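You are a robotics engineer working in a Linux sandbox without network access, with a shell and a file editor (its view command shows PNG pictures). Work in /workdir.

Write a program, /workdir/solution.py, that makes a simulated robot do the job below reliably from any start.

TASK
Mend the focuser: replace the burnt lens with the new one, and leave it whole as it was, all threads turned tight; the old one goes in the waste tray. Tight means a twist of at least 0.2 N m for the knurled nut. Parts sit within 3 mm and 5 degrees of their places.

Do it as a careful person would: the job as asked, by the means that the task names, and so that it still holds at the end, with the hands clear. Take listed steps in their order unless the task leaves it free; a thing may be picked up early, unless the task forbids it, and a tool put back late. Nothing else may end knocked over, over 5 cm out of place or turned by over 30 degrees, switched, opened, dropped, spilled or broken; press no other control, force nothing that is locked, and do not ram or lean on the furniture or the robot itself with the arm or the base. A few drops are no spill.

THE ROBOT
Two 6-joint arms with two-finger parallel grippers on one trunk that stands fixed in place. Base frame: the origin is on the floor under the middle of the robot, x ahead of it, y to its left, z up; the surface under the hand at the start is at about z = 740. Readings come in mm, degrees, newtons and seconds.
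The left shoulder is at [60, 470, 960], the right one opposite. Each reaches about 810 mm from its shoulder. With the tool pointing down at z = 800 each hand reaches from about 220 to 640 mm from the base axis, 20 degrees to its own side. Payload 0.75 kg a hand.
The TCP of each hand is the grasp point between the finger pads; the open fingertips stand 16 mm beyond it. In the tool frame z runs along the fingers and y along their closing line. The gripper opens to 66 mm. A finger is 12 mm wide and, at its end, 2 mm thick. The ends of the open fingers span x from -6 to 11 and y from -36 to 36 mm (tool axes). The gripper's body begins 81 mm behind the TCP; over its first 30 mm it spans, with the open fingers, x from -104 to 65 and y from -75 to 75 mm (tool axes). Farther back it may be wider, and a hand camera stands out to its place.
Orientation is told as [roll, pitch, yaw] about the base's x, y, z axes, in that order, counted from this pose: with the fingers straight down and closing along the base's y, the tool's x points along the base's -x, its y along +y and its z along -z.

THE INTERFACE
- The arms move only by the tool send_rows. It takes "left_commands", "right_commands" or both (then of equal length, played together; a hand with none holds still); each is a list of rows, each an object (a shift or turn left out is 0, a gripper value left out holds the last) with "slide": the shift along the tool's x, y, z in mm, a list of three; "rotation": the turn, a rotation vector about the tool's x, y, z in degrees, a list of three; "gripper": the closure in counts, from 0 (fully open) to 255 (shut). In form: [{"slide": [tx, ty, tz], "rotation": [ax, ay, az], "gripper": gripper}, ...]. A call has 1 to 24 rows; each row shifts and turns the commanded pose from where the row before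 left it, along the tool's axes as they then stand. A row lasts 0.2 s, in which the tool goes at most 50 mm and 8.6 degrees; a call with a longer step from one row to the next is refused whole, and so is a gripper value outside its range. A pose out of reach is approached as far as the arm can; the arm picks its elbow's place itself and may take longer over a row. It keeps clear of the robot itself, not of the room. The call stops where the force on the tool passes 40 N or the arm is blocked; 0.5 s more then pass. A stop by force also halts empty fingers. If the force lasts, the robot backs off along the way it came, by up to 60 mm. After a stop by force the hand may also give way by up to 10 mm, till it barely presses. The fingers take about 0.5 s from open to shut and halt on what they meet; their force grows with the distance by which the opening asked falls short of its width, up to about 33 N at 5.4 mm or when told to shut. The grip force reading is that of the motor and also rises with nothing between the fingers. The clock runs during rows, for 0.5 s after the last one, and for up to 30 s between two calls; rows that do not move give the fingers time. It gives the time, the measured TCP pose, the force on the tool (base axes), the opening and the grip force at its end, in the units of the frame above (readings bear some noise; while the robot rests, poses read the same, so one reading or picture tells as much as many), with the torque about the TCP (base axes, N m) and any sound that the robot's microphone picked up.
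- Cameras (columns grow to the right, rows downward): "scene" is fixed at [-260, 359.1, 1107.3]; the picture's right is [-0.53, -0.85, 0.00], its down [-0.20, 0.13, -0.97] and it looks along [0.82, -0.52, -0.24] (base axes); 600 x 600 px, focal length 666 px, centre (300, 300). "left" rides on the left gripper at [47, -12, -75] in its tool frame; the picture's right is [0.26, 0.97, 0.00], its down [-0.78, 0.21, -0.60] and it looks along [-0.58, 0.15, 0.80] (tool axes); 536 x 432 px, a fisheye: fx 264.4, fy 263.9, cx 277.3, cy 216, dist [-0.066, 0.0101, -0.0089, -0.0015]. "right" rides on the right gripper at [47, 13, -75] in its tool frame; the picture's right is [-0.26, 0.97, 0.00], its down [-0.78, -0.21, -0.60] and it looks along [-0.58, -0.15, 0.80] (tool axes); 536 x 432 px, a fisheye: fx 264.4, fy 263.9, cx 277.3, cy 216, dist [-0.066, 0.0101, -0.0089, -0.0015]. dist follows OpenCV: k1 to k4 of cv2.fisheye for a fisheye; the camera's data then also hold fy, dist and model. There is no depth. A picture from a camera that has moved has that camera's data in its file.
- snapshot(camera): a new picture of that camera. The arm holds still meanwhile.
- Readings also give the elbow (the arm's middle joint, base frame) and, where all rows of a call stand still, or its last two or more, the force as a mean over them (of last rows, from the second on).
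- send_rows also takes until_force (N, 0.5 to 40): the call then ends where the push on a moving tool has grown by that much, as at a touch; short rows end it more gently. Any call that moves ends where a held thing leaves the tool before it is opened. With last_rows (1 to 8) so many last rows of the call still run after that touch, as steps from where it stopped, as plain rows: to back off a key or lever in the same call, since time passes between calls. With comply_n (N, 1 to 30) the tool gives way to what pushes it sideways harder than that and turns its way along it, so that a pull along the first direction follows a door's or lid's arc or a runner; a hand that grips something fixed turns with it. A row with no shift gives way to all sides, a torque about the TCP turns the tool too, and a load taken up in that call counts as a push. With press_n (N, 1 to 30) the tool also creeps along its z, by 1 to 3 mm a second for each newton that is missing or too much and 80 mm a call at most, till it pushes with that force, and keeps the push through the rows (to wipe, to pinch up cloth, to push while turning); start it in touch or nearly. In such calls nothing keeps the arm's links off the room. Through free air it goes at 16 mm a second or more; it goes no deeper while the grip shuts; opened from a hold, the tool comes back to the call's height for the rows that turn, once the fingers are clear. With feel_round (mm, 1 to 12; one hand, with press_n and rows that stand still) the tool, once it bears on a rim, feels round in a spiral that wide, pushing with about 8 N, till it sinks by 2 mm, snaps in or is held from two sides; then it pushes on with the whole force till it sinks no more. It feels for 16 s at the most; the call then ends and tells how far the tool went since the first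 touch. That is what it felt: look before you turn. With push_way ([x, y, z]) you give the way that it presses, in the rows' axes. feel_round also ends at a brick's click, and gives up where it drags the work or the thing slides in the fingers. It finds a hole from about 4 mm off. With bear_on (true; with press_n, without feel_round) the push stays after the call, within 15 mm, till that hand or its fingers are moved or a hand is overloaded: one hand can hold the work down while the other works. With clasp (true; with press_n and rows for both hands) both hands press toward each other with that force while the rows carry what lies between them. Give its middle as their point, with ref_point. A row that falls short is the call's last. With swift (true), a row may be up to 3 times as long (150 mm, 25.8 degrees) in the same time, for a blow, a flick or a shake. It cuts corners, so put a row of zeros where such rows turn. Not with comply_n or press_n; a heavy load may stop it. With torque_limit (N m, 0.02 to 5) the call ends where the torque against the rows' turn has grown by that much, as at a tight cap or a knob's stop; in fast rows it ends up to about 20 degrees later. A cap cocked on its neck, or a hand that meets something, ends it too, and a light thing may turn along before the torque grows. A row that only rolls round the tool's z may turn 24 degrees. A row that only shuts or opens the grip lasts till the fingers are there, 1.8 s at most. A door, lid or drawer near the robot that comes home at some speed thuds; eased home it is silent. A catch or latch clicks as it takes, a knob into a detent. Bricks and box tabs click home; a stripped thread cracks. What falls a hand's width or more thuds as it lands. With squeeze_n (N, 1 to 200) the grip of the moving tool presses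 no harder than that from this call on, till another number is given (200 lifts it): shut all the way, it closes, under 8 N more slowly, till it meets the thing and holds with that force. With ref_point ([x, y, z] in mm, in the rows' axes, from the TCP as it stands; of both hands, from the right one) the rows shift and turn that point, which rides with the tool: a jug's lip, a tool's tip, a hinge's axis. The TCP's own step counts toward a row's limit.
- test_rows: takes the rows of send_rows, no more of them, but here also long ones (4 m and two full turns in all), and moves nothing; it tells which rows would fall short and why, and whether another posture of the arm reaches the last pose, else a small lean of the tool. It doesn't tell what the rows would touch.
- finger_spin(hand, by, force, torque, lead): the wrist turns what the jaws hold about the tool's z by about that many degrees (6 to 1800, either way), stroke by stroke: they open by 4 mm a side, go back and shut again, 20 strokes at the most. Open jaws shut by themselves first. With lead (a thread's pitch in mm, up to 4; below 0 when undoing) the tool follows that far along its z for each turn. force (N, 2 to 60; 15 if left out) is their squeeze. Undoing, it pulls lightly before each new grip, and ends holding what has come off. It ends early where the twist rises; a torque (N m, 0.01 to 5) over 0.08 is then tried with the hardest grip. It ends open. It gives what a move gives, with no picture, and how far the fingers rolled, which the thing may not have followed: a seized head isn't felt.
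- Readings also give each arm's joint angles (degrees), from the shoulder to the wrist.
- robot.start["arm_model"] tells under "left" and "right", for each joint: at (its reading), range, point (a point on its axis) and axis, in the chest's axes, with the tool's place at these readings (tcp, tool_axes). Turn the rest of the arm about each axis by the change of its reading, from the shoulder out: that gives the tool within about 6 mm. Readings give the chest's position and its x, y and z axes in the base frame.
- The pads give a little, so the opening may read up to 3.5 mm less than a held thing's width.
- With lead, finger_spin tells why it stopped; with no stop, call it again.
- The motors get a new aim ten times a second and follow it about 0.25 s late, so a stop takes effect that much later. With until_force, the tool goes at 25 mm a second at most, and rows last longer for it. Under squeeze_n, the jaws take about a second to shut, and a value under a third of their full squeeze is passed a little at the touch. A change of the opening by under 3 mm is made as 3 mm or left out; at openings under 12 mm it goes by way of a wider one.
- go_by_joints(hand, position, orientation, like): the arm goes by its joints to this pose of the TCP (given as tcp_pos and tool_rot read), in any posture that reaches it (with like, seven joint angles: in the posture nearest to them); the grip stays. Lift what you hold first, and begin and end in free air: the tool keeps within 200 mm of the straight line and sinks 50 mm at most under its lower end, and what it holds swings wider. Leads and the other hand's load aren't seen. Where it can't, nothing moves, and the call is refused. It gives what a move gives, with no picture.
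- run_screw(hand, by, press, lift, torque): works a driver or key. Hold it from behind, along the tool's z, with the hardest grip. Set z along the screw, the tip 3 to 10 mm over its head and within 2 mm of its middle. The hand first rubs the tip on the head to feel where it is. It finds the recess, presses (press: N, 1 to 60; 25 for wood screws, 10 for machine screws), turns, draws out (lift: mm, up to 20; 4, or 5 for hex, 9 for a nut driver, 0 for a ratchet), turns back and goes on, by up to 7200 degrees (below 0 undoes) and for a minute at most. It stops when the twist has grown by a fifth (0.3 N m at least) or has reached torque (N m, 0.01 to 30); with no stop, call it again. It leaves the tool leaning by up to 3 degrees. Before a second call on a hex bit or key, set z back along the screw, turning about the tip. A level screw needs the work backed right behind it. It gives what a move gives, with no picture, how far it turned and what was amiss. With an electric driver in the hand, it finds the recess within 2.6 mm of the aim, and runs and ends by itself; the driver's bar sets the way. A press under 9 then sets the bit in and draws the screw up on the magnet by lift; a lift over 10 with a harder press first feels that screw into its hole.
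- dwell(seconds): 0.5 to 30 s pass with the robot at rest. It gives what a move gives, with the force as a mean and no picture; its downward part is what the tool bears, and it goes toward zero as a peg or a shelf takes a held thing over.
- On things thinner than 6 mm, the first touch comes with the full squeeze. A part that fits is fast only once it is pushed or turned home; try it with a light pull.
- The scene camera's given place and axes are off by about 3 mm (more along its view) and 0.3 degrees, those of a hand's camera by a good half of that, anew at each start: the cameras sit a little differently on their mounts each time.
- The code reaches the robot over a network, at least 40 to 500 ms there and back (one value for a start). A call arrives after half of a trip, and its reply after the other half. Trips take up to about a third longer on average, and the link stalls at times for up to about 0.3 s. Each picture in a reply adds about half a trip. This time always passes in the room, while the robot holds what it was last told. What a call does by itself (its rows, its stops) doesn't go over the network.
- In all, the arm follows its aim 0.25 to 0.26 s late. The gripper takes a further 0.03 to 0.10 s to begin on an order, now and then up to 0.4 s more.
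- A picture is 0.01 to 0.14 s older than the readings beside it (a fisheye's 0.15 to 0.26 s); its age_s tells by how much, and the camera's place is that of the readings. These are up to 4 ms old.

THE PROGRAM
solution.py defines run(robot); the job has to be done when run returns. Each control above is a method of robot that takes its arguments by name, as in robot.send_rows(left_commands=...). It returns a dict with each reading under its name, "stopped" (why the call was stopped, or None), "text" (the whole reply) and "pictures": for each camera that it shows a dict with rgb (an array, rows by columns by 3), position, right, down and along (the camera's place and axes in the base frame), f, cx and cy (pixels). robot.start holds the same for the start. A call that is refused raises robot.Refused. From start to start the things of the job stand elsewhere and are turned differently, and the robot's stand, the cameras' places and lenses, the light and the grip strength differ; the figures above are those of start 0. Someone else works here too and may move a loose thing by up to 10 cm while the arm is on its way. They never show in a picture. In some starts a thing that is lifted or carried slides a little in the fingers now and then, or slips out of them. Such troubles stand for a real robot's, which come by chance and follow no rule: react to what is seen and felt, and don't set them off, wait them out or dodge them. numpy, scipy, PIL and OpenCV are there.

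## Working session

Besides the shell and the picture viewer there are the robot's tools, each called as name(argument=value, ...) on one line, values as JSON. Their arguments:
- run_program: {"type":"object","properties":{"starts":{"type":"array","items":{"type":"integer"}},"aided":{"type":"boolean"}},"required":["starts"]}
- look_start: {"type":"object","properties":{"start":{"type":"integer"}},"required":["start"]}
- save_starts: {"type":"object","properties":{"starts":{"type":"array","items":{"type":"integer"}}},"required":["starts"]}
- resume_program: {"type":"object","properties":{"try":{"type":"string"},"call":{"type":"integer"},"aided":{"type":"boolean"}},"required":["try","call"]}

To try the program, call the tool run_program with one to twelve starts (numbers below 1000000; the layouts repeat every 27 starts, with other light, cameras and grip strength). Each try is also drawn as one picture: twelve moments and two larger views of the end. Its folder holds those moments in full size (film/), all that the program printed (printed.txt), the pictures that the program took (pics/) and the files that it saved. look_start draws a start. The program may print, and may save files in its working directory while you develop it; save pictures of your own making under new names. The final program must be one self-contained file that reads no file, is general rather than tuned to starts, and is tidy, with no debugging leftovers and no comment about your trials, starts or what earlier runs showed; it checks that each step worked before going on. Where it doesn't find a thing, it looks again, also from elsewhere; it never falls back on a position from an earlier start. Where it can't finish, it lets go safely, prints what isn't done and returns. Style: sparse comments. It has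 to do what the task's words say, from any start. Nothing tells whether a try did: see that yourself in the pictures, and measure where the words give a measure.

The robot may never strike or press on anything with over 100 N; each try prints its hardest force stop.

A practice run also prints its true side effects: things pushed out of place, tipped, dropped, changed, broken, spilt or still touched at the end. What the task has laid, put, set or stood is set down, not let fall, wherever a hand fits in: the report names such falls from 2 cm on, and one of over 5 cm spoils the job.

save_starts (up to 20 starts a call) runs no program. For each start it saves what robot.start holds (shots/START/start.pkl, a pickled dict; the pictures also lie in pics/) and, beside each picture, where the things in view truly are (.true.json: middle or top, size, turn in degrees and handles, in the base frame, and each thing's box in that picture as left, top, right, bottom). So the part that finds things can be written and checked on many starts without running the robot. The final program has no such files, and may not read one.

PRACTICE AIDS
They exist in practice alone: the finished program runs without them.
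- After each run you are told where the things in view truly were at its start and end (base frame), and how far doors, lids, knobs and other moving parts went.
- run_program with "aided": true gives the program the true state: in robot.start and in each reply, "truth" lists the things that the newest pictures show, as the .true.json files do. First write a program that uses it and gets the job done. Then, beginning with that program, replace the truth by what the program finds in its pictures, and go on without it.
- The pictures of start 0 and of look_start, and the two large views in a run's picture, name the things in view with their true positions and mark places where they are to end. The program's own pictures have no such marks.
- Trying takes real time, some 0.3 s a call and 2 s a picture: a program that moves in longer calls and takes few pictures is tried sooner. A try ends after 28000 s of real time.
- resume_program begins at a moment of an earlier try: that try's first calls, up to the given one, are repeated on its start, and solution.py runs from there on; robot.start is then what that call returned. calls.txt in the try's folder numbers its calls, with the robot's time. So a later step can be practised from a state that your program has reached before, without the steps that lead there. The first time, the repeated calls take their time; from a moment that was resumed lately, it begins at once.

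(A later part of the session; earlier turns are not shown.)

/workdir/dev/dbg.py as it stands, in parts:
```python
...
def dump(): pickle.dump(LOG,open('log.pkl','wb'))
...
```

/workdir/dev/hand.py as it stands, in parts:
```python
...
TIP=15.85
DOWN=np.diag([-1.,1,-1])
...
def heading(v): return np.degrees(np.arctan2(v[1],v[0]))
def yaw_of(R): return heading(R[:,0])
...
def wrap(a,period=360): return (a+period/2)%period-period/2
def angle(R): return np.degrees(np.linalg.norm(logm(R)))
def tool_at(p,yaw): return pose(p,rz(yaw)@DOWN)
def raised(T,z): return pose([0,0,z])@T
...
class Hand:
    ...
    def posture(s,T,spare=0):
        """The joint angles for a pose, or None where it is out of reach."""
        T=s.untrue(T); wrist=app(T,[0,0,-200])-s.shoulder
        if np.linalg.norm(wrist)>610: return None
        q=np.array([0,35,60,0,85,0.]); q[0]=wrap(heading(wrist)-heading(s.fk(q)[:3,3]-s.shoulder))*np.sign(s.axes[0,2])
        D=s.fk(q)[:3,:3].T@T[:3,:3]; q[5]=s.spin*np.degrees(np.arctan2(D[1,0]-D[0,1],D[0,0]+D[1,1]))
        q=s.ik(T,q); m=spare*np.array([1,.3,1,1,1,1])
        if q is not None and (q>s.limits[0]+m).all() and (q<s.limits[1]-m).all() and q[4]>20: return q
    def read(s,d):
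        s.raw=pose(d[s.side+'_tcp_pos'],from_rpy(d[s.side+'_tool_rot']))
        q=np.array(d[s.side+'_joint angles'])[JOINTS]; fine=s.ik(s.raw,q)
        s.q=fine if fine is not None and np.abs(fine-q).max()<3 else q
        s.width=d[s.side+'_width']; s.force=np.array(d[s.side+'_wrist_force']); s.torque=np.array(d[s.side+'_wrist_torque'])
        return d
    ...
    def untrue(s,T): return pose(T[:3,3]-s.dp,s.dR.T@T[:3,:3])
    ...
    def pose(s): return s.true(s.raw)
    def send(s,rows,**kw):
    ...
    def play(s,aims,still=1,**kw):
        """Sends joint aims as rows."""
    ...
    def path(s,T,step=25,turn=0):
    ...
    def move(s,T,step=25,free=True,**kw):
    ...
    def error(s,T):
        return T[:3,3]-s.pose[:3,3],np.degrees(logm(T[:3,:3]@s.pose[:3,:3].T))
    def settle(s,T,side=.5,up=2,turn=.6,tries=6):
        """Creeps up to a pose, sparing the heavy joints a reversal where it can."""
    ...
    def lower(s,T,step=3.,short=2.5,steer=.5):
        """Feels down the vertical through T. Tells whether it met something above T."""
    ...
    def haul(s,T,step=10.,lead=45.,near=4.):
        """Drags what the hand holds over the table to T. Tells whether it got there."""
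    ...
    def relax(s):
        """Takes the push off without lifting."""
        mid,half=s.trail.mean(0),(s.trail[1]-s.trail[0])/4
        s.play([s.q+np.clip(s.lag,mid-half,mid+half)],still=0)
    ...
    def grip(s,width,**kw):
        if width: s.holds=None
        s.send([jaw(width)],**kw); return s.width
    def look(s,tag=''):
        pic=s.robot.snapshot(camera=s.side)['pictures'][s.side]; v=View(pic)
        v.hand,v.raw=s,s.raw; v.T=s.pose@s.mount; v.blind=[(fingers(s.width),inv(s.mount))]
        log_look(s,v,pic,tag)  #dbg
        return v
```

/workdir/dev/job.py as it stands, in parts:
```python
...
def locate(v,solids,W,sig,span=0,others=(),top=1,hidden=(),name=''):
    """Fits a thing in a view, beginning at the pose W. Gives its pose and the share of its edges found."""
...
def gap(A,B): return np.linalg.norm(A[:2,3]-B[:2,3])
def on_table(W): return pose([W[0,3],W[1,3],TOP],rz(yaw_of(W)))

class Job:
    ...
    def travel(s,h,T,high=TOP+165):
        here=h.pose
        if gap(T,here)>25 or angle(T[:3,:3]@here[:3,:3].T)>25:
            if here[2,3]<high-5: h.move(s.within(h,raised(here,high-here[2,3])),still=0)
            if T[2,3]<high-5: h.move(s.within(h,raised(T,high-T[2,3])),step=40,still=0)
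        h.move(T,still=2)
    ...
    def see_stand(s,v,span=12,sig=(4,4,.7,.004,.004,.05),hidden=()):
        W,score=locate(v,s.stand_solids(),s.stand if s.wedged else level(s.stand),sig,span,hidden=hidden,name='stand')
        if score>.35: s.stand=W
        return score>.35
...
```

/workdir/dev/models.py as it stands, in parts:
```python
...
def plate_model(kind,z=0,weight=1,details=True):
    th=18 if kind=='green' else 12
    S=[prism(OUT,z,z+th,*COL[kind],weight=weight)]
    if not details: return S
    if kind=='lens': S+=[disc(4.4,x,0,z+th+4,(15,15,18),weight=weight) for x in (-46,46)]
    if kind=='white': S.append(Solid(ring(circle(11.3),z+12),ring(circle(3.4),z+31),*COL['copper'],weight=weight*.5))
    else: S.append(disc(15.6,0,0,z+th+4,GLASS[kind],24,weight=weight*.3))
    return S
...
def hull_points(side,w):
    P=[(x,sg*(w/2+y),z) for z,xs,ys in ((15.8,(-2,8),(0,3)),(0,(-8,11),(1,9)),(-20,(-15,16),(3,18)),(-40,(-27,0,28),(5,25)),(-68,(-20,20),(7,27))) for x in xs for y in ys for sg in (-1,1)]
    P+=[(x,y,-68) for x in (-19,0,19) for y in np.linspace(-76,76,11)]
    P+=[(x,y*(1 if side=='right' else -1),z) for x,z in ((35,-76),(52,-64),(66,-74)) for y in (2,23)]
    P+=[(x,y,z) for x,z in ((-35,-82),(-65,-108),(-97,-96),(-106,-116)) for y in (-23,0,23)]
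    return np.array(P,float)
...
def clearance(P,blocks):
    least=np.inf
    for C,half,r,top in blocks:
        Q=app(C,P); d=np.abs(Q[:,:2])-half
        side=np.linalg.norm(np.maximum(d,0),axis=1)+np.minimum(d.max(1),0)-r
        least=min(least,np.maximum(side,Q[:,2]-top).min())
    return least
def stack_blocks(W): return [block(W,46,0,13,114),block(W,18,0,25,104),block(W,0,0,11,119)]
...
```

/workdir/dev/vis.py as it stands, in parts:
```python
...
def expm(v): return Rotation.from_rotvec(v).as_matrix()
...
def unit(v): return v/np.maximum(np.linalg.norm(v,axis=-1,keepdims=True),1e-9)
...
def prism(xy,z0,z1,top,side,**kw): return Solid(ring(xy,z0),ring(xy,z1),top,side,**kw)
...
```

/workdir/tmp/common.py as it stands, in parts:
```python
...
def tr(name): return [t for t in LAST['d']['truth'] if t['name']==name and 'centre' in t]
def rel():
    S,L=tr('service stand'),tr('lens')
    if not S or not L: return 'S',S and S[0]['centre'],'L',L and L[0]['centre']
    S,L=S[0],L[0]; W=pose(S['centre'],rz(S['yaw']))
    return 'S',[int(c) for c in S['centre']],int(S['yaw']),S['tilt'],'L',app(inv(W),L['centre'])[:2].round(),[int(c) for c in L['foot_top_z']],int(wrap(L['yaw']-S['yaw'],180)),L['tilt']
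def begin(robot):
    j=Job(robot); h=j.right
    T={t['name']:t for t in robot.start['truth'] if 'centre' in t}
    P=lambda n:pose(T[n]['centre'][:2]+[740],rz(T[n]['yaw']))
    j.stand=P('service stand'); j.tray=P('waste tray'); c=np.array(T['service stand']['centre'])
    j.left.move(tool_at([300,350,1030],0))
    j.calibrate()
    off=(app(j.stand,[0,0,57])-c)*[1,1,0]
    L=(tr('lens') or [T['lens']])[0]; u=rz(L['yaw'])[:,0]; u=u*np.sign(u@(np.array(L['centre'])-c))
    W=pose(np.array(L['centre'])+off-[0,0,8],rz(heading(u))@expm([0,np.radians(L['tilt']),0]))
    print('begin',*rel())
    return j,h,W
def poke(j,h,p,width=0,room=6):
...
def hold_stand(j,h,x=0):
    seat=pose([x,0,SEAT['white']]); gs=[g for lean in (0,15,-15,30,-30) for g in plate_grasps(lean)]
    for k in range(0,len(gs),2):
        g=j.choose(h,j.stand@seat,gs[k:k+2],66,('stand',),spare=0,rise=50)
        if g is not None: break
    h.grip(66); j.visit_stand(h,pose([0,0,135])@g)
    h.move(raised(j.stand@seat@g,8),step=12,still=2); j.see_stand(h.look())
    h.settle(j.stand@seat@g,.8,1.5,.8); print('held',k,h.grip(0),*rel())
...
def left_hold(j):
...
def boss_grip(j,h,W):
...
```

run_program(starts=[0,21], aided=true)

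```text
start 0: the program ran to its end; ended at 79 s after 45 calls; force stops 0; side effects: none; picture: runs/025_start0/film.png
truly, at the start (base frame, mm): service stand middle [530.0, -252.0, 805.0], turned -89.0 degrees; collimator middle [528.0, -254.0, 774.0], turned -89.0 degrees; spacer block middle [529.0, -253.0, 793.0], turned -89.0 degrees; lens middle [492.0, -330.0, 752.0], turned -43.0 degrees; cover glass middle [531.0, -250.0, 828.0], turned -89.0 degrees; nozzle plate middle [532.0, -248.0, 852.0], turned -89.0 degrees; knurled nut middle [531.0, -202.0, 851.0], turned -89.0 degrees; knurled nut middle [533.0, -293.0, 859.0], turned -89.0 degrees; burnt lens middle [530.0, -251.0, 812.0], turned -89.0 degrees; waste tray top [397.0, 6.0, 744.0], turned 107.0 degrees; waste tray middle [397.0, 6.0, 755.0], turned 107.0 degrees; cylinder barrel middle [245.0, 290.0, 765.0], turned -81.0 degrees
truly, at the end (base frame, mm): service stand middle [535.0, -264.0, 805.0], turned -87.0 degrees; collimator middle [533.0, -267.0, 774.0], turned -87.0 degrees; spacer block middle [534.0, -265.0, 793.0], turned -87.0 degrees; lens middle [499.0, -344.0, 752.0], turned -40.0 degrees; cover glass middle [536.0, -262.0, 828.0], turned -87.0 degrees; nozzle plate middle [537.0, -260.0, 852.0], turned -87.0 degrees; knurled nut middle [535.0, -214.0, 851.0], turned -87.0 degrees; knurled nut middle [539.0, -306.0, 859.0], turned -87.0 degrees; burnt lens middle [535.0, -263.0, 812.0], turned -87.0 degrees; waste tray top [397.0, 6.0, 744.0], turned 107.0 degrees; cylinder barrel middle [245.0, 290.0, 765.0], turned -81.0 degrees; waste tray middle [397.0, 6.0, 755.0], turned 107.0 degrees
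begin S [530, -252, 805] -89 5 L [ 77. -39.] [740, 764] 46 10
grasp (180, 8, 0) (np.float64(9.237877249549074), np.float64(12.752486996279696))
met True [-3.23 -1.76  0.83] grip 21.6 S [533, -249, 805] -88 5 L [ 78. -39.] [740, 763] 47 9
25 [0.2 0.3 0.1] [-2.3  0.8 -0.1] 21.6 S [533, -248, 805] -88 5 L [ 78. -39.] [740, 763] 47 8
40 [1.4 1.4 0.3] [-8.6 -1.8  7.5] 21.3 S [534, -247, 805] -88 5 L [ 78. -39.] [740, 763] 47 9
55 [ -0.1 -11.9   0.4] [-9.3 -7.8 -0.6] 21.3 S [533, -261, 805] -88 5 L [ 77. -39.] [740, 763] 46 9
70 [  5.5 -12.7   0. ] [-8.7 -9.3  3.3] 21.6 S [535, -262, 805] -86 5 L [ 77. -39.] [740, 763] 46 9
70 [ -1.  -18.    0.2] [ -9.5 -11.1   4.5] 21.3 S [533, -268, 805] -88 5 L [ 77. -40.] [740, 763] 46 9
70 [  2.8 -17.6  -0.5] [-10.   -9.9   6.3] 21.6 S [534, -269, 805] -88 5 L [ 78. -39.] [740, 763] 47 9
after S [535, -264, 805] -87 5 L [ 78. -40.] [740, 764] 47 10

start 21: the program ran to its end; ended at 58 s after 41 calls; force stops 0; side effects: none; picture: runs/025_start21/film.png
truly, at the start (base frame, mm): service stand middle [535.0, -231.0, 800.0], turned -74.0 degrees; collimator middle [533.0, -231.0, 769.0], turned -74.0 degrees; spacer block middle [534.0, -231.0, 788.0], turned -74.0 degrees; lens middle [495.0, -298.0, 754.0], turned -104.0 degrees; cover glass middle [536.0, -230.0, 823.0], turned -74.0 degrees; nozzle plate middle [538.0, -230.0, 846.0], turned -74.0 degrees; knurled nut middle [525.0, -186.0, 850.0], turned -74.0 degrees; knurled nut middle [551.0, -274.0, 850.0], turned -74.0 degrees; burnt lens middle [535.0, -230.0, 807.0], turned -74.0 degrees; waste tray top [505.0, -17.0, 744.0], turned 167.0 degrees; waste tray middle [505.0, -17.0, 755.0], turned 167.0 degrees; cylinder barrel middle [295.0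, 240.0, 765.0], turned -81.0 degrees; leaflet middle [770.0, -58.0, 873.0], turned -93.0 degrees
truly, at the end (base frame, mm): service stand middle [520.0, -255.0, 800.0], turned -80.0 degrees; collimator middle [518.0, -255.0, 769.0], turned -80.0 degrees; spacer block middle [519.0, -255.0, 788.0], turned -80.0 degrees; lens middle [473.0, -320.0, 755.0], turned -108.0 degrees; cover glass middle [521.0, -255.0, 823.0], turned -80.0 degrees; nozzle plate middle [523.0, -254.0, 847.0], turned -80.0 degrees; knurled nut middle [515.0, -209.0, 850.0], turned -80.0 degrees; knurled nut middle [531.0, -300.0, 850.0], turned -81.0 degrees; burnt lens middle [520.0, -255.0, 807.0], turned -80.0 degrees; waste tray top [505.0, -17.0, 744.0], turned 167.0 degrees; cylinder barrel middle [295.0, 240.0, 765.0], turned -81.0 degrees; waste tray middle [505.0, -17.0, 755.0], turned 167.0 degrees; leaflet middle [770.0, -58.0, 873.0], turned -93.0 degrees
begin S [535, -231, 800] -74 3 L [ 53. -57.] [740, 769] -30 6
grasp (0, -8, 0) (np.float64(6.754238702024149), np.float64(19.143359911512988))
met True [-4.13 -0.4   2.97] grip 22.1 S [537, -230, 801] -75 4 L [ 54. -57.] [739, 768] -29 6
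25 [-4.  -1.1 -0.7] [-5.6 -2.9  2.8] 21.9 S [535, -233, 801] -77 3 L [ 55. -57.] [739, 767] -28 6
40 [-2.3 -7.7 -3.3] [-13.2  -9.1   8.3] 21.6 S [531, -238, 802] -74 3 L [ 54. -56.] [739, 764] -29 4
55 [ 0.2 -8.9 -2.3] [-10.9  -9.5   5.1] 21.6 S [533, -238, 801] -74 3 L [ 55. -56.] [739, 765] -28 5
70 [  0.1 -11.3  -1.8] [ -9.9 -10.5   6. ] 21.3 S [532, -240, 801] -74 3 L [ 55. -56.] [739, 765] -28 5
70 [ -1.4 -16.3  -5. ] [ 8.  -1.6 -5.6] 0.0 S [520, -256, 800] -80 4 L [ 56. -58.] [739, 770] -28 7
after S [520, -255, 800] -80 4 L [ 56. -58.] [739, 770] -28 7
```

```bash
cd /workdir; cat >> tmp/common.py <<'E'
def shift(j,h,W,goal):
    hold_stand(j,h); held=inv(h.pose)@j.stand; L=inv(j.stand)@W
    T=goal@inv(on_table(j.stand))@h.pose; ok=h.haul(T); print('haul',ok,h.error(T),h.force,*rel())
    h.relax(); h.relax(); j.stand=h.pose@held; h.grip(66); h.move(raised(h.pose,50),step=10,still=2)
    v=h.look(); print(j.see_stand(v,20,(10,10,2,.02,.02,.1)),j.stand[:3,3],yaw_of(j.stand),*rel())
    return j.stand@L
E
cat > solution.py <<'E'
import sys;sys.path[:0]=['/workdir/dev','/workdir/tmp']
from common import *
def run(robot):
  try:
    j,h,W=begin(robot); j.wedged=True; g=j.left
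    goal=(480,-70,-65) if j.stand[1,3]>-150 else (385,-185,-70) if j.stand[1,3]>-240 else (310,-210,-70)
    W=shift(j,h,W,pose([*goal[:2],740],rz(goal[2])))
    h.move(tool_at([380,-440,960],20)); left_hold(j)
    W=boss_grip(j,h,W); u=unit((W[:3,3]-j.stand[:3,3])*[1,1,0]+W[:3,0]*[40,40,0]); P=h.pose; C=h.command.copy(); Q=g.command.copy()
    def go(d,up,back):
        g.play([g.ik(pose(-u*back)@Q,g.q)],still=0); r=h.play([h.ik(pose(u*d+[0,0,up])@C,h.q)],still=2); g.read(r)
        print(d,up,h.pose[:3,3]-P[:3,3],h.force,g.force,h.width,*rel()); return r['stopped'] or h.width<8
    for a in [(10,-2,5),(20,-2,10),(30,-2,15),(40,-2,20),(50,-2,25),(60,-2,30),(60,4,30),(60,8,30),(60,12,30),(70,12,30),(80,12,30),(90,12,30)]:
        if go(*a): break
    h.look(); h.relax(); g.relax(); h.move(raised(h.pose,3),free=False); h.grip(32); h.move(raised(h.pose,50),still=2); h.look(); g.grip(66)
    print('after',*rel())
  finally: dump()
E
```

```text
(no output)
```

run_program(starts=[21,0], aided=true)

```text
start 21: the program ran to its end; ended at 103 s after 87 calls; force stops 1, the hardest at 40 N; side effects: lh nozzle is still touched; picture: runs/026_start21/film.png
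truly, at the start (base frame, mm): service stand middle [535.0, -231.0, 800.0], turned -74.0 degrees; collimator middle [533.0, -231.0, 769.0], turned -74.0 degrees; spacer block middle [534.0, -231.0, 788.0], turned -74.0 degrees; lens middle [495.0, -298.0, 754.0], turned -104.0 degrees; cover glass middle [536.0, -230.0, 823.0], turned -74.0 degrees; nozzle plate middle [538.0, -230.0, 846.0], turned -74.0 degrees; knurled nut middle [525.0, -186.0, 850.0], turned -74.0 degrees; knurled nut middle [551.0, -274.0, 850.0], turned -74.0 degrees; burnt lens middle [535.0, -230.0, 807.0], turned -74.0 degrees; waste tray top [505.0, -17.0, 744.0], turned 167.0 degrees; waste tray middle [505.0, -17.0, 755.0], turned 167.0 degrees; cylinder barrel middle [295.0, 240.0, 765.0], turned -81.0 degrees; leaflet middle [770.0, -58.0, 873.0], turned -93.0 degrees
truly, at the end (base frame, mm): service stand middle [389.0, -186.0, 799.0], turned -71.0 degrees; collimator middle [388.0, -186.0, 769.0], turned -71.0 degrees; spacer block middle [389.0, -186.0, 788.0], turned -71.0 degrees; lens middle [353.0, -259.0, 754.0], turned -100.0 degrees; cover glass middle [390.0, -185.0, 822.0], turned -71.0 degrees; nozzle plate middle [392.0, -185.0, 846.0], turned -71.0 degrees; knurled nut middle [377.0, -141.0, 849.0], turned -71.0 degrees; knurled nut middle [407.0, -229.0, 849.0], turned -71.0 degrees; burnt lens middle [390.0, -185.0, 806.0], turned -71.0 degrees; waste tray middle [505.0, -17.0, 755.0], turned 167.0 degrees; leaflet middle [770.0, -58.0, 873.0], turned -93.0 degrees; cylinder barrel middle [295.0, 240.0, 765.0], turned -81.0 degrees
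begin S [535, -231, 800] -74 3 L [ 53. -57.] [740, 769] -30 6
held 0 47.5 S [535, -231, 800] -74 3 L [ 53. -57.] [740, 769] -29 6
haul True (array([ 0.3 , -0.24, -1.7 ]), array([0.52, 1.7 , 1.06])) [14.5 -0.4 -0.7] S [393, -185, 801] -70 3 L [ 58. -55.] [739, 772] -29 8
True [ 390.99 -186.77  742.87] -71.14264895591384 S [396, -186, 799] -70 3 L [ 56. -58.] [740, 769] -29 6
left (50, 0, 1)
left 47.5 S [396, -186, 799] -71 3 L [ 56. -56.] [740, 769] -29 6
grasp (0, -8, 0) (np.float64(6.832739534226539), np.float64(20.09580828196691))
met True [-1.24 -1.61  2.66] grip 22.4 S [401, -182, 801] -70 4 L [ 56. -58.] [739, 768] -29 6
10 -2 [-0.4  0.  -0.4] [4.8 8.9 5.9] [ 11.2 -18.6  -0.4] 22.4 S [400, -181, 801] -70 3 L [ 57. -58.] [739, 767] -29 5
20 -2 [-2.2 -1.8  1.8] [ 7.8 21.   3.6] [ 11.  -21.2  -6.1] 22.7 S [397, -181, 801] -70 3 L [ 59. -58.] [739, 769] -28 6
30 -2 [-4.3 -3.3  3.4] [ 6.6 31.6  2.2] [ 10.9 -27.8  -8.4] 23.0 S [394, -181, 801] -69 3 L [ 59. -58.] [740, 770] -29 7
40 -2 [-8.  -4.8  4.2] [ 3.   3.1 -4.2] [-0.2 -1.2 -3.5] 23.2 S [389, -183, 802] -70 4 L [ 61. -55.] [739, 772] -29 8
after S [389, -186, 799] -71 3 L [ 57. -58.] [740, 769] -29 6

start 0: the program ran to its end; ended at 121 s after 80 calls; force stops 0; side effects: none; picture: runs/026_start0/film.png
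truly, at the start (base frame, mm): service stand middle [530.0, -252.0, 805.0], turned -89.0 degrees; collimator middle [528.0, -254.0, 774.0], turned -89.0 degrees; spacer block middle [529.0, -253.0, 793.0], turned -89.0 degrees; lens middle [492.0, -330.0, 752.0], turned -43.0 degrees; cover glass middle [531.0, -250.0, 828.0], turned -89.0 degrees; nozzle plate middle [532.0, -248.0, 852.0], turned -89.0 degrees; knurled nut middle [531.0, -202.0, 851.0], turned -89.0 degrees; knurled nut middle [533.0, -293.0, 859.0], turned -89.0 degrees; burnt lens middle [530.0, -251.0, 812.0], turned -89.0 degrees; waste tray top [397.0, 6.0, 744.0], turned 107.0 degrees; waste tray middle [397.0, 6.0, 755.0], turned 107.0 degrees; cylinder barrel middle [245.0, 290.0, 765.0], turned -81.0 degrees
truly, at the end (base frame, mm): service stand middle [321.0, -204.0, 805.0], turned -70.0 degrees; collimator middle [320.0, -207.0, 774.0], turned -70.0 degrees; spacer block middle [320.0, -205.0, 793.0], turned -70.0 degrees; lens middle [310.0, -290.0, 752.0], turned -23.0 degrees; cover glass middle [321.0, -202.0, 828.0], turned -70.0 degrees; nozzle plate middle [321.0, -200.0, 852.0], turned -70.0 degrees; knurled nut middle [306.0, -156.0, 851.0], turned -70.0 degrees; knurled nut middle [337.0, -243.0, 859.0], turned -70.0 degrees; burnt lens middle [321.0, -203.0, 812.0], turned -70.0 degrees; waste tray top [397.0, 6.0, 744.0], turned 107.0 degrees; waste tray middle [397.0, 6.0, 755.0], turned 107.0 degrees
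begin S [530, -252, 805] -89 5 L [ 77. -39.] [740, 764] 46 10
held 0 47.3 S [530, -252, 805] -89 5 L [ 77. -39.] [740, 764] 47 10
haul True (array([-0.08, -0.55, -1.  ]), array([0.11, 1.68, 0.83])) [14.4  2.1 -0.1] S [316, -207, 805] -70 7 L [ 79. -37.] [738, 768] 46 10
True [ 314.35 -211.09  749.36] -71.27809173600573 S [318, -208, 805] -70 5 L [ 77. -39.] [740, 764] 46 10
left (40, 0, 1)
left 47.3 S [319, -208, 805] -70 5 L [ 78. -40.] [740, 764] 47 10
grasp (180, 8, 0) (np.float64(9.05292716268415), np.float64(13.044208725778944))
met True [-0.98 -0.68 -7.88] grip 0.0 S [320, -207, 805] -70 5 L [ 77. -40.] [740, 763] 46 9
10 -2 [ 2.2 -7.  -0.1] [1.4 0.9 2.3] [ 2.4 -0.3  5.9] 0.0 S [321, -204, 805] -70 5 L [ 78. -39.] [740, 764] 47 10
after S [321, -204, 805] -70 5 L [ 77. -40.] [740, 764] 47 10
```

```bash
cd /workdir; cat >> tmp/common.py <<'E'
def track(j,off):
    S,L=tr('service stand')[0],tr('lens')[0]; c=np.array(S['centre'])
    j.stand=pose(np.r_[c[:2]+off[:2],740+c[2]-797],rz(S['yaw'])); u=rz(L['yaw'])[:,0]; u=u*np.sign(u@(np.array(L['centre'])-c))
    return pose(np.array(L['centre'])+off-[0,0,8],rz(heading(u))),L['foot_top_z'][1]
def short():
    r=rel(); return 'S z%d t%d L %s top%d y%d t%d'%(r[1][2]-797,r[3],r[5].astype(int),r[6][1]-740,r[7],r[8])
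E
cat > solution.py <<'E'
import sys;sys.path[:0]=['/workdir/dev','/workdir/tmp']
from common import *
def run(robot):
  try:
    j,h,W=begin(robot); j.wedged=True
    off=(app(j.stand,[0,0,57])-tr('service stand')[0]['centre'])*[1,1,0]; h.grip(0)
    for x,y in [(52,0),(28,12),(28,-12),(0,0),(0,20),(0,-20),(-28,0),(-50,0),(52,0),(0,0),(-28,0)]:
        W,top=track(j,off); p=app(W,[x,y,0]); p[2]=top+3
        b=poke(j,h,p)
        if not b: print(x,y,'-'); continue
        G=b[1]; j.travel(h,raised(G,15),TOP+70 if angle(G[:3,:3]@h.pose[:3,:3].T)<40 and gap(G,h.pose)<80 else TOP+165); h.move(G,step=6); R=h.pose[:3,:3]
        d=h.send([{}]*20,press_n=18,push_way=(R.T@[0,0,-1.]).tolist()); a=short(); tip=app(h.pose,[3,0,TIP])-p; f=h.force
        h.move(raised(h.pose,22),step=8,still=2,free=False); h.look()
        print((x,y),'in' if (np.abs(app(inv(j.stand),p)[:2])<[85,60]).all() else 'out','z%.0f'%(tip[2]+p[2]-740),f.round(),'STOP' if d['stopped'] else '',a,'->',short())
  finally: dump()
E
```

```text
(no output)
```

run_program(starts=[0,21,5,16,25], aided=true)

```text
start 0: the program ran to its end; ended at 172 s after 85 calls; force stops 0; side effects: none; picture: runs/027_start0/film.png
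truly, at the start (base frame, mm): service stand middle [530.0, -252.0, 805.0], turned -89.0 degrees; collimator middle [528.0, -254.0, 774.0], turned -89.0 degrees; spacer block middle [529.0, -253.0, 793.0], turned -89.0 degrees; lens middle [492.0, -330.0, 752.0], turned -43.0 degrees; cover glass middle [531.0, -250.0, 828.0], turned -89.0 degrees; nozzle plate middle [532.0, -248.0, 852.0], turned -89.0 degrees; knurled nut middle [531.0, -202.0, 851.0], turned -89.0 degrees; knurled nut middle [533.0, -293.0, 859.0], turned -89.0 degrees; burnt lens middle [530.0, -251.0, 812.0], turned -89.0 degrees; waste tray top [397.0, 6.0, 744.0], turned 107.0 degrees; waste tray middle [397.0, 6.0, 755.0], turned 107.0 degrees; cylinder barrel middle [245.0, 290.0, 765.0], turned -81.0 degrees
truly, at the end (base frame, mm): service stand middle [561.0, -197.0, 805.0], turned -76.0 degrees; collimator middle [560.0, -200.0, 774.0], turned -76.0 degrees; spacer block middle [561.0, -198.0, 793.0], turned -76.0 degrees; lens middle [541.0, -283.0, 752.0], turned -28.0 degrees; cover glass middle [561.0, -195.0, 828.0], turned -76.0 degrees; nozzle plate middle [562.0, -193.0, 851.0], turned -76.0 degrees; knurled nut middle [551.0, -148.0, 851.0], turned -76.0 degrees; knurled nut middle [573.0, -237.0, 859.0], turned -76.0 degrees; burnt lens middle [561.0, -197.0, 812.0], turned -76.0 degrees; waste tray top [397.0, 6.0, 744.0], turned 107.0 degrees; cylinder barrel middle [245.0, 290.0, 765.0], turned -81.0 degrees; waste tray middle [397.0, 6.0, 755.0], turned 107.0 degrees; leaflet middle [776.0, 34.0, 873.0], turned -81.0 degrees
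begin S [530, -252, 805] -89 5 L [ 77. -39.] [740, 764] 46 10
(52, 0) out z20 [-1.  0. 18.]  S z8 t5 L [ 77 -39] top23 y47 t8 -> S z8 t5 L [ 77 -39] top24 y47 t10
(28, 12) out z29 [-1.  0. 18.]  S z8 t5 L [ 77 -40] top23 y46 t8 -> S z8 t5 L [ 77 -40] top24 y46 t10
(28, -12) out z17 [-4.  0. 18.]  S z8 t5 L [ 77 -39] top23 y47 t8 -> S z8 t5 L [ 78 -38] top24 y47 t10
(0, 0) in z30 [-3.  1. 17.]  S z8 t5 L [ 77 -39] top23 y47 t8 -> S z8 t5 L [ 77 -39] top24 y47 t10
(0, 20) in z30 [-7.  0. 19.]  S z8 t5 L [ 77 -39] top23 y47 t8 -> S z8 t5 L [ 77 -39] top24 y47 t10
(0, -20) out z21 [-6. -2. 19.]  S z8 t5 L [ 77 -40] top23 y47 t8 -> S z8 t5 L [ 77 -40] top24 y47 t10
(-28, 0) out z28 [-4.  1. 19.]  S z8 t5 L [ 77 -38] top23 y48 t8 -> S z8 t5 L [ 77 -39] top24 y48 t10
(-50, 0) out z18 [-5. -2. 20.]  S z8 t6 L [ 78 -37] top26 y47 t8 -> S z8 t5 L [ 78 -39] top23 y48 t8
(52, 0) out z-0 [-11.  -4.  19.]  S z8 t5 L [ 77 -39] top24 y47 t10 -> S z8 t5 L [ 79 -39] top23 y48 t9
(0, 0) in z30 [-4.  0. 19.]  S z8 t5 L [ 77 -40] top23 y47 t8 -> S z8 t5 L [ 79 -39] top24 y47 t10
(-28, 0) in z28 [-5. -0. 23.]  S z7 t5 L [ 78 -40] top23 y47 t8 -> S z8 t5 L [ 79 -40] top24 y48 t10

start 21: the program ran to its end; ended at 157 s after 84 calls; force stops 5, the hardest at 56 N; side effects: none; picture: runs/027_start21/film.png
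truly, at the start (base frame, mm): service stand middle [535.0, -231.0, 800.0], turned -74.0 degrees; collimator middle [533.0, -231.0, 769.0], turned -74.0 degrees; spacer block middle [534.0, -231.0, 788.0], turned -74.0 degrees; lens middle [495.0, -298.0, 754.0], turned -104.0 degrees; cover glass middle [536.0, -230.0, 823.0], turned -74.0 degrees; nozzle plate middle [538.0, -230.0, 846.0], turned -74.0 degrees; knurled nut middle [525.0, -186.0, 850.0], turned -74.0 degrees; knurled nut middle [551.0, -274.0, 850.0], turned -74.0 degrees; burnt lens middle [535.0, -230.0, 807.0], turned -74.0 degrees; waste tray top [505.0, -17.0, 744.0], turned 167.0 degrees; waste tray middle [505.0, -17.0, 755.0], turned 167.0 degrees; cylinder barrel middle [295.0, 240.0, 765.0], turned -81.0 degrees; leaflet middle [770.0, -58.0, 873.0], turned -93.0 degrees
truly, at the end (base frame, mm): service stand middle [523.0, -326.0, 800.0], turned -142.0 degrees; collimator middle [522.0, -325.0, 769.0], turned -142.0 degrees; spacer block middle [523.0, -326.0, 788.0], turned -142.0 degrees; lens middle [440.0, -317.0, 755.0], turned -171.0 degrees; cover glass middle [524.0, -328.0, 823.0], turned -142.0 degrees; nozzle plate middle [525.0, -329.0, 847.0], turned -142.0 degrees; knurled nut middle [561.0, -301.0, 850.0], turned -142.0 degrees; knurled nut middle [489.0, -357.0, 850.0], turned -112.0 degrees; burnt lens middle [523.0, -327.0, 807.0], turned -142.0 degrees; waste tray top [505.0, -17.0, 744.0], turned 167.0 degrees; cylinder barrel middle [295.0, 240.0, 765.0], turned -81.0 degrees; waste tray middle [505.0, -17.0, 755.0], turned 167.0 degrees; leaflet middle [770.0, -58.0, 873.0], turned -93.0 degrees
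begin S [535, -231, 800] -74 3 L [ 53. -57.] [740, 769] -30 6
(52, 0) out z17 [-5. -4. 20.]  S z6 t4 L [ 51 -52] top16 y-29 t0 -> S z5 t3 L [ 54 -57] top24 y-29 t4
(28, 12) in z13 [-5. -2. 21.]  S z6 t4 L [ 52 -53] top16 y-29 t0 -> S z5 t3 L [ 53 -56] top24 y-28 t4
(28, -12) out z12 [-9. -5. 19.]  S z6 t4 L [ 52 -53] top16 y-29 t0 -> S z4 t3 L [ 56 -57] top27 y-28 t6
(0, 0) in z17 [-6. -6. 19.]  S z6 t4 L [ 52 -55] top19 y-29 t2 -> S z3 t4 L [ 57 -57] top30 y-28 t7
(0, 20) in z17 [-12.  -5.  19.]  S z6 t4 L [ 52 -54] top19 y-28 t2 -> S z5 t3 L [ 54 -55] top22 y-28 t4
(0, -20) out z16 [-10.  -8.  20.]  S z6 t4 L [ 54 -53] top16 y-28 t0 -> S z3 t4 L [ 56 -59] top30 y-28 t7
(-28, 0) in z23 [-12.  -6.  21.]  S z3 t4 L [ 58 -57] top30 y-28 t7 -> S z3 t4 L [ 57 -58] top30 y-28 t7
(-50, 0) in z158 [2. 0. 3.]  S z2 t3 L [ 57 -56] top29 y-28 t6 -> S z2 t3 L [ 57 -56] top29 y-28 t6
(52, 0) out z74 [ 9. -3. 13.]  S z2 t3 L [ 58 -57] top28 y-28 t6 -> S z2 t3 L [ 57 -58] top28 y-29 t6
(0, 0) in z117 [-5. -1. 21.]  S z2 t3 L [ 60 -57] top28 y-28 t6 -> S z2 t3 L [ 60 -57] top28 y-28 t6
(-28, 0) in z23 [-2. -1.  6.] STOP S z3 t4 L [ 60 -60] top31 y-29 t7 -> S z3 t4 L [ 60 -58] top30 y-29 t7

start 5: the program ran to its end; ended at 117 s after 62 calls; force stops 0; side effects: lh lens is still touched; picture: runs/027_start5/film.png
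truly, at the start (base frame, mm): service stand middle [545.0, -122.0, 801.0], turned -77.0 degrees; collimator middle [544.0, -123.0, 770.0], turned -77.0 degrees; spacer block middle [545.0, -123.0, 789.0], turned -77.0 degrees; lens middle [519.0, -185.0, 756.0], turned -114.0 degrees; cover glass middle [546.0, -121.0, 824.0], turned -77.0 degrees; nozzle plate middle [547.0, -120.0, 848.0], turned -77.0 degrees; knurled nut middle [536.0, -76.0, 850.0], turned -77.0 degrees; knurled nut middle [558.0, -165.0, 852.0], turned -77.0 degrees; burnt lens middle [545.0, -122.0, 808.0], turned -77.0 degrees; waste tray top [560.0, 330.0, 744.0], turned -90.0 degrees; cylinder barrel middle [295.0, 390.0, 765.0], turned -81.0 degrees; waste tray middle [560.0, 330.0, 755.0], turned -90.0 degrees
truly, at the end (base frame, mm): service stand middle [555.0, -95.0, 803.0], turned -79.0 degrees; collimator middle [555.0, -92.0, 772.0], turned -79.0 degrees; spacer block middle [555.0, -93.0, 791.0], turned -79.0 degrees; lens middle [529.0, -153.0, 748.0], turned -114.0 degrees; cover glass middle [556.0, -96.0, 826.0], turned -79.0 degrees; nozzle plate middle [556.0, -98.0, 849.0], turned -79.0 degrees; knurled nut middle [547.0, -53.0, 857.0], turned -79.0 degrees; knurled nut middle [565.0, -143.0, 849.0], turned -79.0 degrees; burnt lens middle [555.0, -95.0, 810.0], turned -79.0 degrees; waste tray top [560.0, 330.0, 744.0], turned -90.0 degrees; cylinder barrel middle [295.0, 390.0, 765.0], turned -81.0 degrees; leaflet middle [811.0, 2.0, 873.0], turned -72.0 degrees; waste tray middle [560.0, 330.0, 755.0], turned -90.0 degrees
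begin S [545, -122, 801] -77 3 L [ 56. -40.] [739, 772] -37 8
(52, 0) out z15 [-7. -5. 18.]  S z6 t4 L [ 50 -38] top16 y-37 t0 -> S z5 t3 L [ 52 -38] top18 y-37 t1
(28, 12) in z13 [-7. -4. 22.]  S z6 t4 L [ 51 -36] top16 y-37 t0 -> S z5 t2 L [ 52 -38] top20 y-38 t2
(28, -12) out z13 [-11.  -8.  18.]  S z6 t4 L [ 51 -37] top16 y-37 t0 -> S z6 t4 L [ 51 -38] top16 y-37 t0
(0, 0) in z17 [ -1. -11.  21.]  S z6 t4 L [ 50 -38] top16 y-38 t0 -> S z6 t4 L [ 51 -38] top16 y-38 t0
(0, 20) in z16 [-13. -10.  20.]  S z6 t5 L [ 51 -38] top16 y-37 t0 -> S z5 t4 L [ 56 -42] top30 y-37 t7
(0, -20) in z16 [-16. -11.  20.]  S z6 t4 L [ 51 -40] top17 y-37 t1 -> S z6 t4 L [ 51 -37] top17 y-37 t0
-28 0 -
-50 0 -
(52, 0) out z15 [-12.  -9.  20.]  S z6 t5 L [ 52 -38] top16 y-36 t0 -> S z6 t4 L [ 52 -38] top16 y-36 t0
(0, 0) in z19 [-10.  -7.  19.]  S z6 t5 L [ 52 -37] top16 y-35 t0 -> S z6 t5 L [ 52 -37] top16 y-35 t0
-28 0 -

start 16: the program crashed; ended at 80 s after 40 calls; force stops 4, the hardest at 61 N; side effects: none; picture: runs/027_start16/film.png
truly, at the start (base frame, mm): service stand middle [427.0, -105.0, 797.0], turned -12.0 degrees; collimator middle [427.0, -105.0, 766.0], turned -12.0 degrees; spacer block middle [427.0, -105.0, 785.0], turned -12.0 degrees; lens middle [522.0, -95.0, 749.0], turned -58.0 degrees; cover glass middle [427.0, -105.0, 820.0], turned -12.0 degrees; nozzle plate middle [427.0, -105.0, 843.0], turned -12.0 degrees; knurled nut middle [382.0, -96.0, 847.0], turned -12.0 degrees; knurled nut middle [472.0, -114.0, 847.0], turned -12.0 degrees; burnt lens middle [427.0, -105.0, 804.0], turned -12.0 degrees; waste tray top [521.0, 115.0, 744.0], turned 125.0 degrees; waste tray middle [521.0, 115.0, 755.0], turned 125.0 degrees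; cylinder barrel middle [245.0, 390.0, 765.0], turned -81.0 degrees
truly, at the end (base frame, mm): service stand middle [421.0, -106.0, 799.0], turned -1.0 degrees; collimator middle [421.0, -105.0, 769.0], turned -1.0 degrees; spacer block middle [421.0, -105.0, 787.0], turned -1.0 degrees; lens middle [512.0, -72.0, 751.0], turned -52.0 degrees; cover glass middle [421.0, -107.0, 822.0], turned -1.0 degrees; nozzle plate middle [420.0, -108.0, 846.0], turned -1.0 degrees; knurled nut middle [375.0, -108.0, 849.0], turned -1.0 degrees; knurled nut middle [467.0, -108.0, 850.0], turned -1.0 degrees; burnt lens middle [421.0, -106.0, 806.0], turned -1.0 degrees; waste tray top [521.0, 115.0, 744.0], turned 125.0 degrees; waste tray middle [521.0, 115.0, 755.0], turned 125.0 degrees; cylinder barrel middle [245.0, 390.0, 765.0], turned -81.0 degrees; leaflet middle [794.0, -49.0, 873.0], turned -88.0 degrees
begin S [427, -105, 797] -12 0 L [91. 30.] [739, 759] -46 3
(52, 0) out z20 [ 4.  3. -0.] STOP S z1 t1 L [91 30] top21 y-48 t6 -> S z0 t0 L [90 30] top20 y-48 t3
(28, 12) out z18 [6. 3. 1.] STOP S z3 t3 L [91 35] top22 y-51 t5 -> S z3 t3 L [91 35] top23 y-51 t5
(28, -12) out z15 [-2. -1.  0.] STOP S z2 t3 L [91 35] top22 y-51 t6 -> S z2 t2 L [91 34] top23 y-51 t6
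(0, 0) out z19 [2. 1. 0.] STOP S z2 t2 L [90 36] top23 y-51 t6 -> S z2 t2 L [90 36] top23 y-51 t6
Traceback (most recent call last):
  File "solution.py", line 11, in run
    G=b[1]; j.travel(h,raised(G,15),TOP+70 if angle(G[:3,:3]@h.pose[:3,:3].T)<40 and gap(G,h.pose)<80 else TOP+165); h.move(G,step=6); R=h.pose[:3,:3]
            ~~~~~~~~^^^^^^^^^^^^^^^^^^^^^^^^^^^^^^^^^^^^^^^^^^^^^^^^^^^^^^^^^^^^^^^^^^^^^^^^^^^^^^^^^^^^^^^^^^^^^^^
  File "/workdir/dev/job.py", line 43, in travel
    if T[2,3]<high-5: h.move(s.within(h,raised(T,high-T[2,3])),step=40,still=0)
                      ~~~~~~^^^^^^^^^^^^^^^^^^^^^^^^^^^^^^^^^^^^^^^^^^^^^^^^^^^
  File "/workdir/dev/hand.py", line 109, in move
    if qs is None: raise Trouble('a place is out of reach')
                   ^^^^^^^^^^^^^^^^^^^^^^^^^^^^^^^^^^^^^^^^
hand.Trouble: a place is out of reach

start 25: the program ran to its end; ended at 162 s after 79 calls; force stops 2, the hardest at 55 N; side effects: none; picture: runs/027_start25/film.png
truly, at the start (base frame, mm): service stand middle [408.0, -119.0, 799.0], turned -63.0 degrees; collimator middle [409.0, -118.0, 768.0], turned -63.0 degrees; spacer block middle [408.0, -119.0, 787.0], turned -63.0 degrees; lens middle [470.0, -163.0, 753.0], turned -74.0 degrees; cover glass middle [407.0, -119.0, 822.0], turned -63.0 degrees; nozzle plate middle [406.0, -120.0, 846.0], turned -63.0 degrees; knurled nut middle [385.0, -79.0, 849.0], turned -63.0 degrees; knurled nut middle [427.0, -161.0, 849.0], turned -63.0 degrees; burnt lens middle [407.0, -119.0, 806.0], turned -63.0 degrees; waste tray top [458.0, 160.0, 744.0], turned -59.0 degrees; waste tray middle [458.0, 160.0, 755.0], turned -59.0 degrees; cylinder barrel middle [245.0, 390.0, 765.0],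 turned -81.0 degrees
truly, at the end (base frame, mm): service stand middle [395.0, -225.0, 804.0], turned 11.0 degrees; collimator middle [395.0, -221.0, 774.0], turned 11.0 degrees; spacer block middle [395.0, -224.0, 793.0], turned 11.0 degrees; lens middle [460.0, -159.0, 751.0], turned 2.0 degrees; cover glass middle [395.0, -228.0, 827.0], turned 11.0 degrees; nozzle plate middle [395.0, -231.0, 851.0], turned 11.0 degrees; knurled nut middle [350.0, -241.0, 853.0], turned 11.0 degrees; knurled nut middle [441.0, -223.0, 855.0], turned 28.0 degrees; burnt lens middle [395.0, -226.0, 811.0], turned 11.0 degrees; waste tray top [458.0, 160.0, 744.0], turned -59.0 degrees; cylinder barrel middle [245.0, 390.0, 765.0], turned -81.0 degrees; waste tray middle [458.0, 160.0, 755.0], turned -59.0 degrees; leaflet middle [795.0, -28.0, 873.0], turned -87.0 degrees
begin S [408, -119, 799] -63 3 L [67. 35.] [739, 767] -11 6
(52, 0) out z-0 [-12.  -6.  27.]  S z3 t3 L [70 39] top27 y-9 t6 -> S z3 t3 L [69 40] top27 y-9 t7
(28, 12) out z12 [-6. -9. 23.]  S z9 t5 L [68 37] top16 y-8 t0 -> S z3 t3 L [73 45] top27 y-8 t6
(28, -12) out z17 [-3. -3.  3.] STOP S z3 t4 L [76 46] top27 y-8 t7 -> S z8 t10 L [76 53] top45 y-9 t16
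(0, 0) in z28 [-8. -5. 21.]  S z7 t8 L [77 53] top25 y-8 t7 -> S z7 t8 L [77 53] top25 y-8 t7
(0, 20) out z29 [ 6. -0. 19.]  S z7 t8 L [77 53] top25 y-8 t7 -> S z7 t8 L [76 53] top24 y-8 t6
(0, -20) in z28 [-8. -2. 24.]  S z7 t8 L [77 52] top25 y-9 t7 -> S z7 t8 L [77 53] top23 y-9 t6
(-28, 0) in z29 [-4. -5. 19.]  S z7 t7 L [77 51] top25 y-9 t7 -> S z7 t8 L [77 52] top25 y-9 t7
(-50, 0) out z30 [-2. -1. 16.]  S z7 t7 L [76 53] top25 y-8 t7 -> S z7 t8 L [77 53] top25 y-9 t7
(52, 0) out z15 [-7. -4. 18.]  S z8 t9 L [74 54] top22 y-9 t7 -> S z7 t9 L [75 54] top24 y-9 t8
(0, 0) in z28 [-8. -7. 14.]  S z7 t8 L [76 53] top24 y-9 t7 -> S z7 t8 L [75 53] top23 y-9 t6
(-28, 0) in z29 [-2. -1. 20.]  S z7 t7 L [76 52] top25 y-9 t7 -> S z7 t7 L [76 52] top25 y-9 t7
```

```bash
cd /workdir; python3 - <<'E'
p='/workdir/tmp/common.py'; t=open(p).read()
t=t.replace("rz(heading(u))@expm([0,np.radians(L['tilt']),0]))","expm(np.cross([0,0,1],unit((c-L['centre'])*[1,1,0]))*np.radians(L['tilt']))@rz(heading(u)))")
t+='''
def boss_grip2(j,h,W,leans=(12,18)):
    S=plate_model('lens'); hid=[([prism(box(87,62),0,18,DARK,DARK)],j.stand)]
    def grasp(W,t,a,b):
        return pose(app(W,[37.4,0,12]),rz(yaw_of(W)+90)@expm([0,0,np.radians(t)])@DOWN@expm(np.radians([a*np.sign(np.cos(np.radians(t)))*-1,0,0]))@expm(np.radians([0,b,0])))@pose([-3,-13*np.sign(np.cos(np.radians(t)))*-1,-TIP])
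    def cost(o):
        G=grasp(W,*o); room=clearance(app(G,hull_points('right',32)),stack_blocks(j.stand))
        c=abs(wrap(o[0],180))*.3+abs(o[1])*.3+abs(o[2])*.5+max(0,20-room)*3
        q=h.posture(G); ok=q is not None and h.posture(raised(G,60)) is not None
        return c+(abs(q[5])*.02 if ok else 1e3),room
    o=min(product([a+b for a in (0,180) for b in (-40,-20,0,20,40)],leans,(-30,-20,-10,0,10,20,30)),key=cost)
    G=grasp(W,*o); print('grasp',o,np.round(cost(o)),app(inv(W),app(G,[[3,16,TIP],[3,-16,TIP]])).round().tolist())
    h.grip(32); j.travel(h,raised(G,45)); W,sc=locate(h.look(),S,W,[8,8,3,.1,.1,.1],15,name='lens',hidden=hid)
    h.move(raised(grasp(W,*o),16),step=8,still=2); W,sc=locate(h.look(),S,W,[4,4,3,.1,.1,.1],8,name='lens',hidden=hid)
    G=grasp(W,*o); h.settle(raised(G,10),side=1,up=4,turn=1)
    m=h.lower(G,2,1.8); print('met',m,round(sc,2),'boss z %.1f'%(app(W,[46,0,16])[2]-740),h.error(G)[0],'grip',h.grip(0),short())
    return W
'''
open(p,'w').write(t)
E
python3 - <<'E'
import sys;sys.path[:0]=['/workdir/dev']
from job import *
W=np.eye(4)
for t in (0,180):
    a=15;b=0;s=np.sign(np.cos(np.radians(t)))
    G=pose(app(W,[37.4,0,12]),rz(90)@expm([0,0,np.radians(t)])@DOWN@expm(np.radians([a*s*-1,0,0]))@expm(np.radians([0,b,0])))@pose([-3,13*s,-TIP])
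    print(t,G[:3,2],app(G,[[3,16,TIP],[3,-16,TIP]]))
E
```

```text
0 [-0.26  0.   -0.97] [[ 9.39  0.   19.51]
 [40.3  -0.   11.22]]
180 [-0.26  0.   -0.97] [[40.3  -0.   11.22]
 [ 9.39  0.   19.51]]
```

```bash
cd /workdir; sed -i 's/pose(\[-3,-13\*np.sign(np.cos(np.radians(t)))\*-1,-TIP\])/pose([-3,-13*np.sign(np.cos(np.radians(t))),-TIP])/' tmp/common.py
cat > solution.py <<'E'
import sys;sys.path[:0]=['/workdir/dev','/workdir/tmp']
from common import *
def run(robot):
  try:
    j,h,W=begin(robot); j.wedged=True
    W=boss_grip2(j,h,W); P=h.pose; u=unit(W[:3,0]*[1,1,0]); pivot=app(W,[-40,0,0]); lag=np.clip(h.lag,*h.trail); lag[1]=h.trail[0,1]
    for a in (3,6,9,12,16,20,24,28,32):
        if h.width<8: break
        R=expm(np.cross(u,[0,0,1])*np.radians(a)); p=pivot+R@(P[:3,3]-pivot)
        T=pose(p+u*a*.3,expm(np.cross(u,[0,0,1])*np.radians(a*.5))@P[:3,:3])
        d=h.play([h.ik(h.untrue(T),h.q)+lag],still=1)
        print(a,(h.pose[:3,3]-P[:3,3]).round(),h.force.round(),h.width,short())
        if d['stopped']: break
    h.look(); robot.snapshot(camera='scene'); h.relax(); h.grip(32); h.move(raised(h.pose,50),still=2); h.look()
    print('after',short())
  finally: dump()
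E
```

```text
(no output)
```

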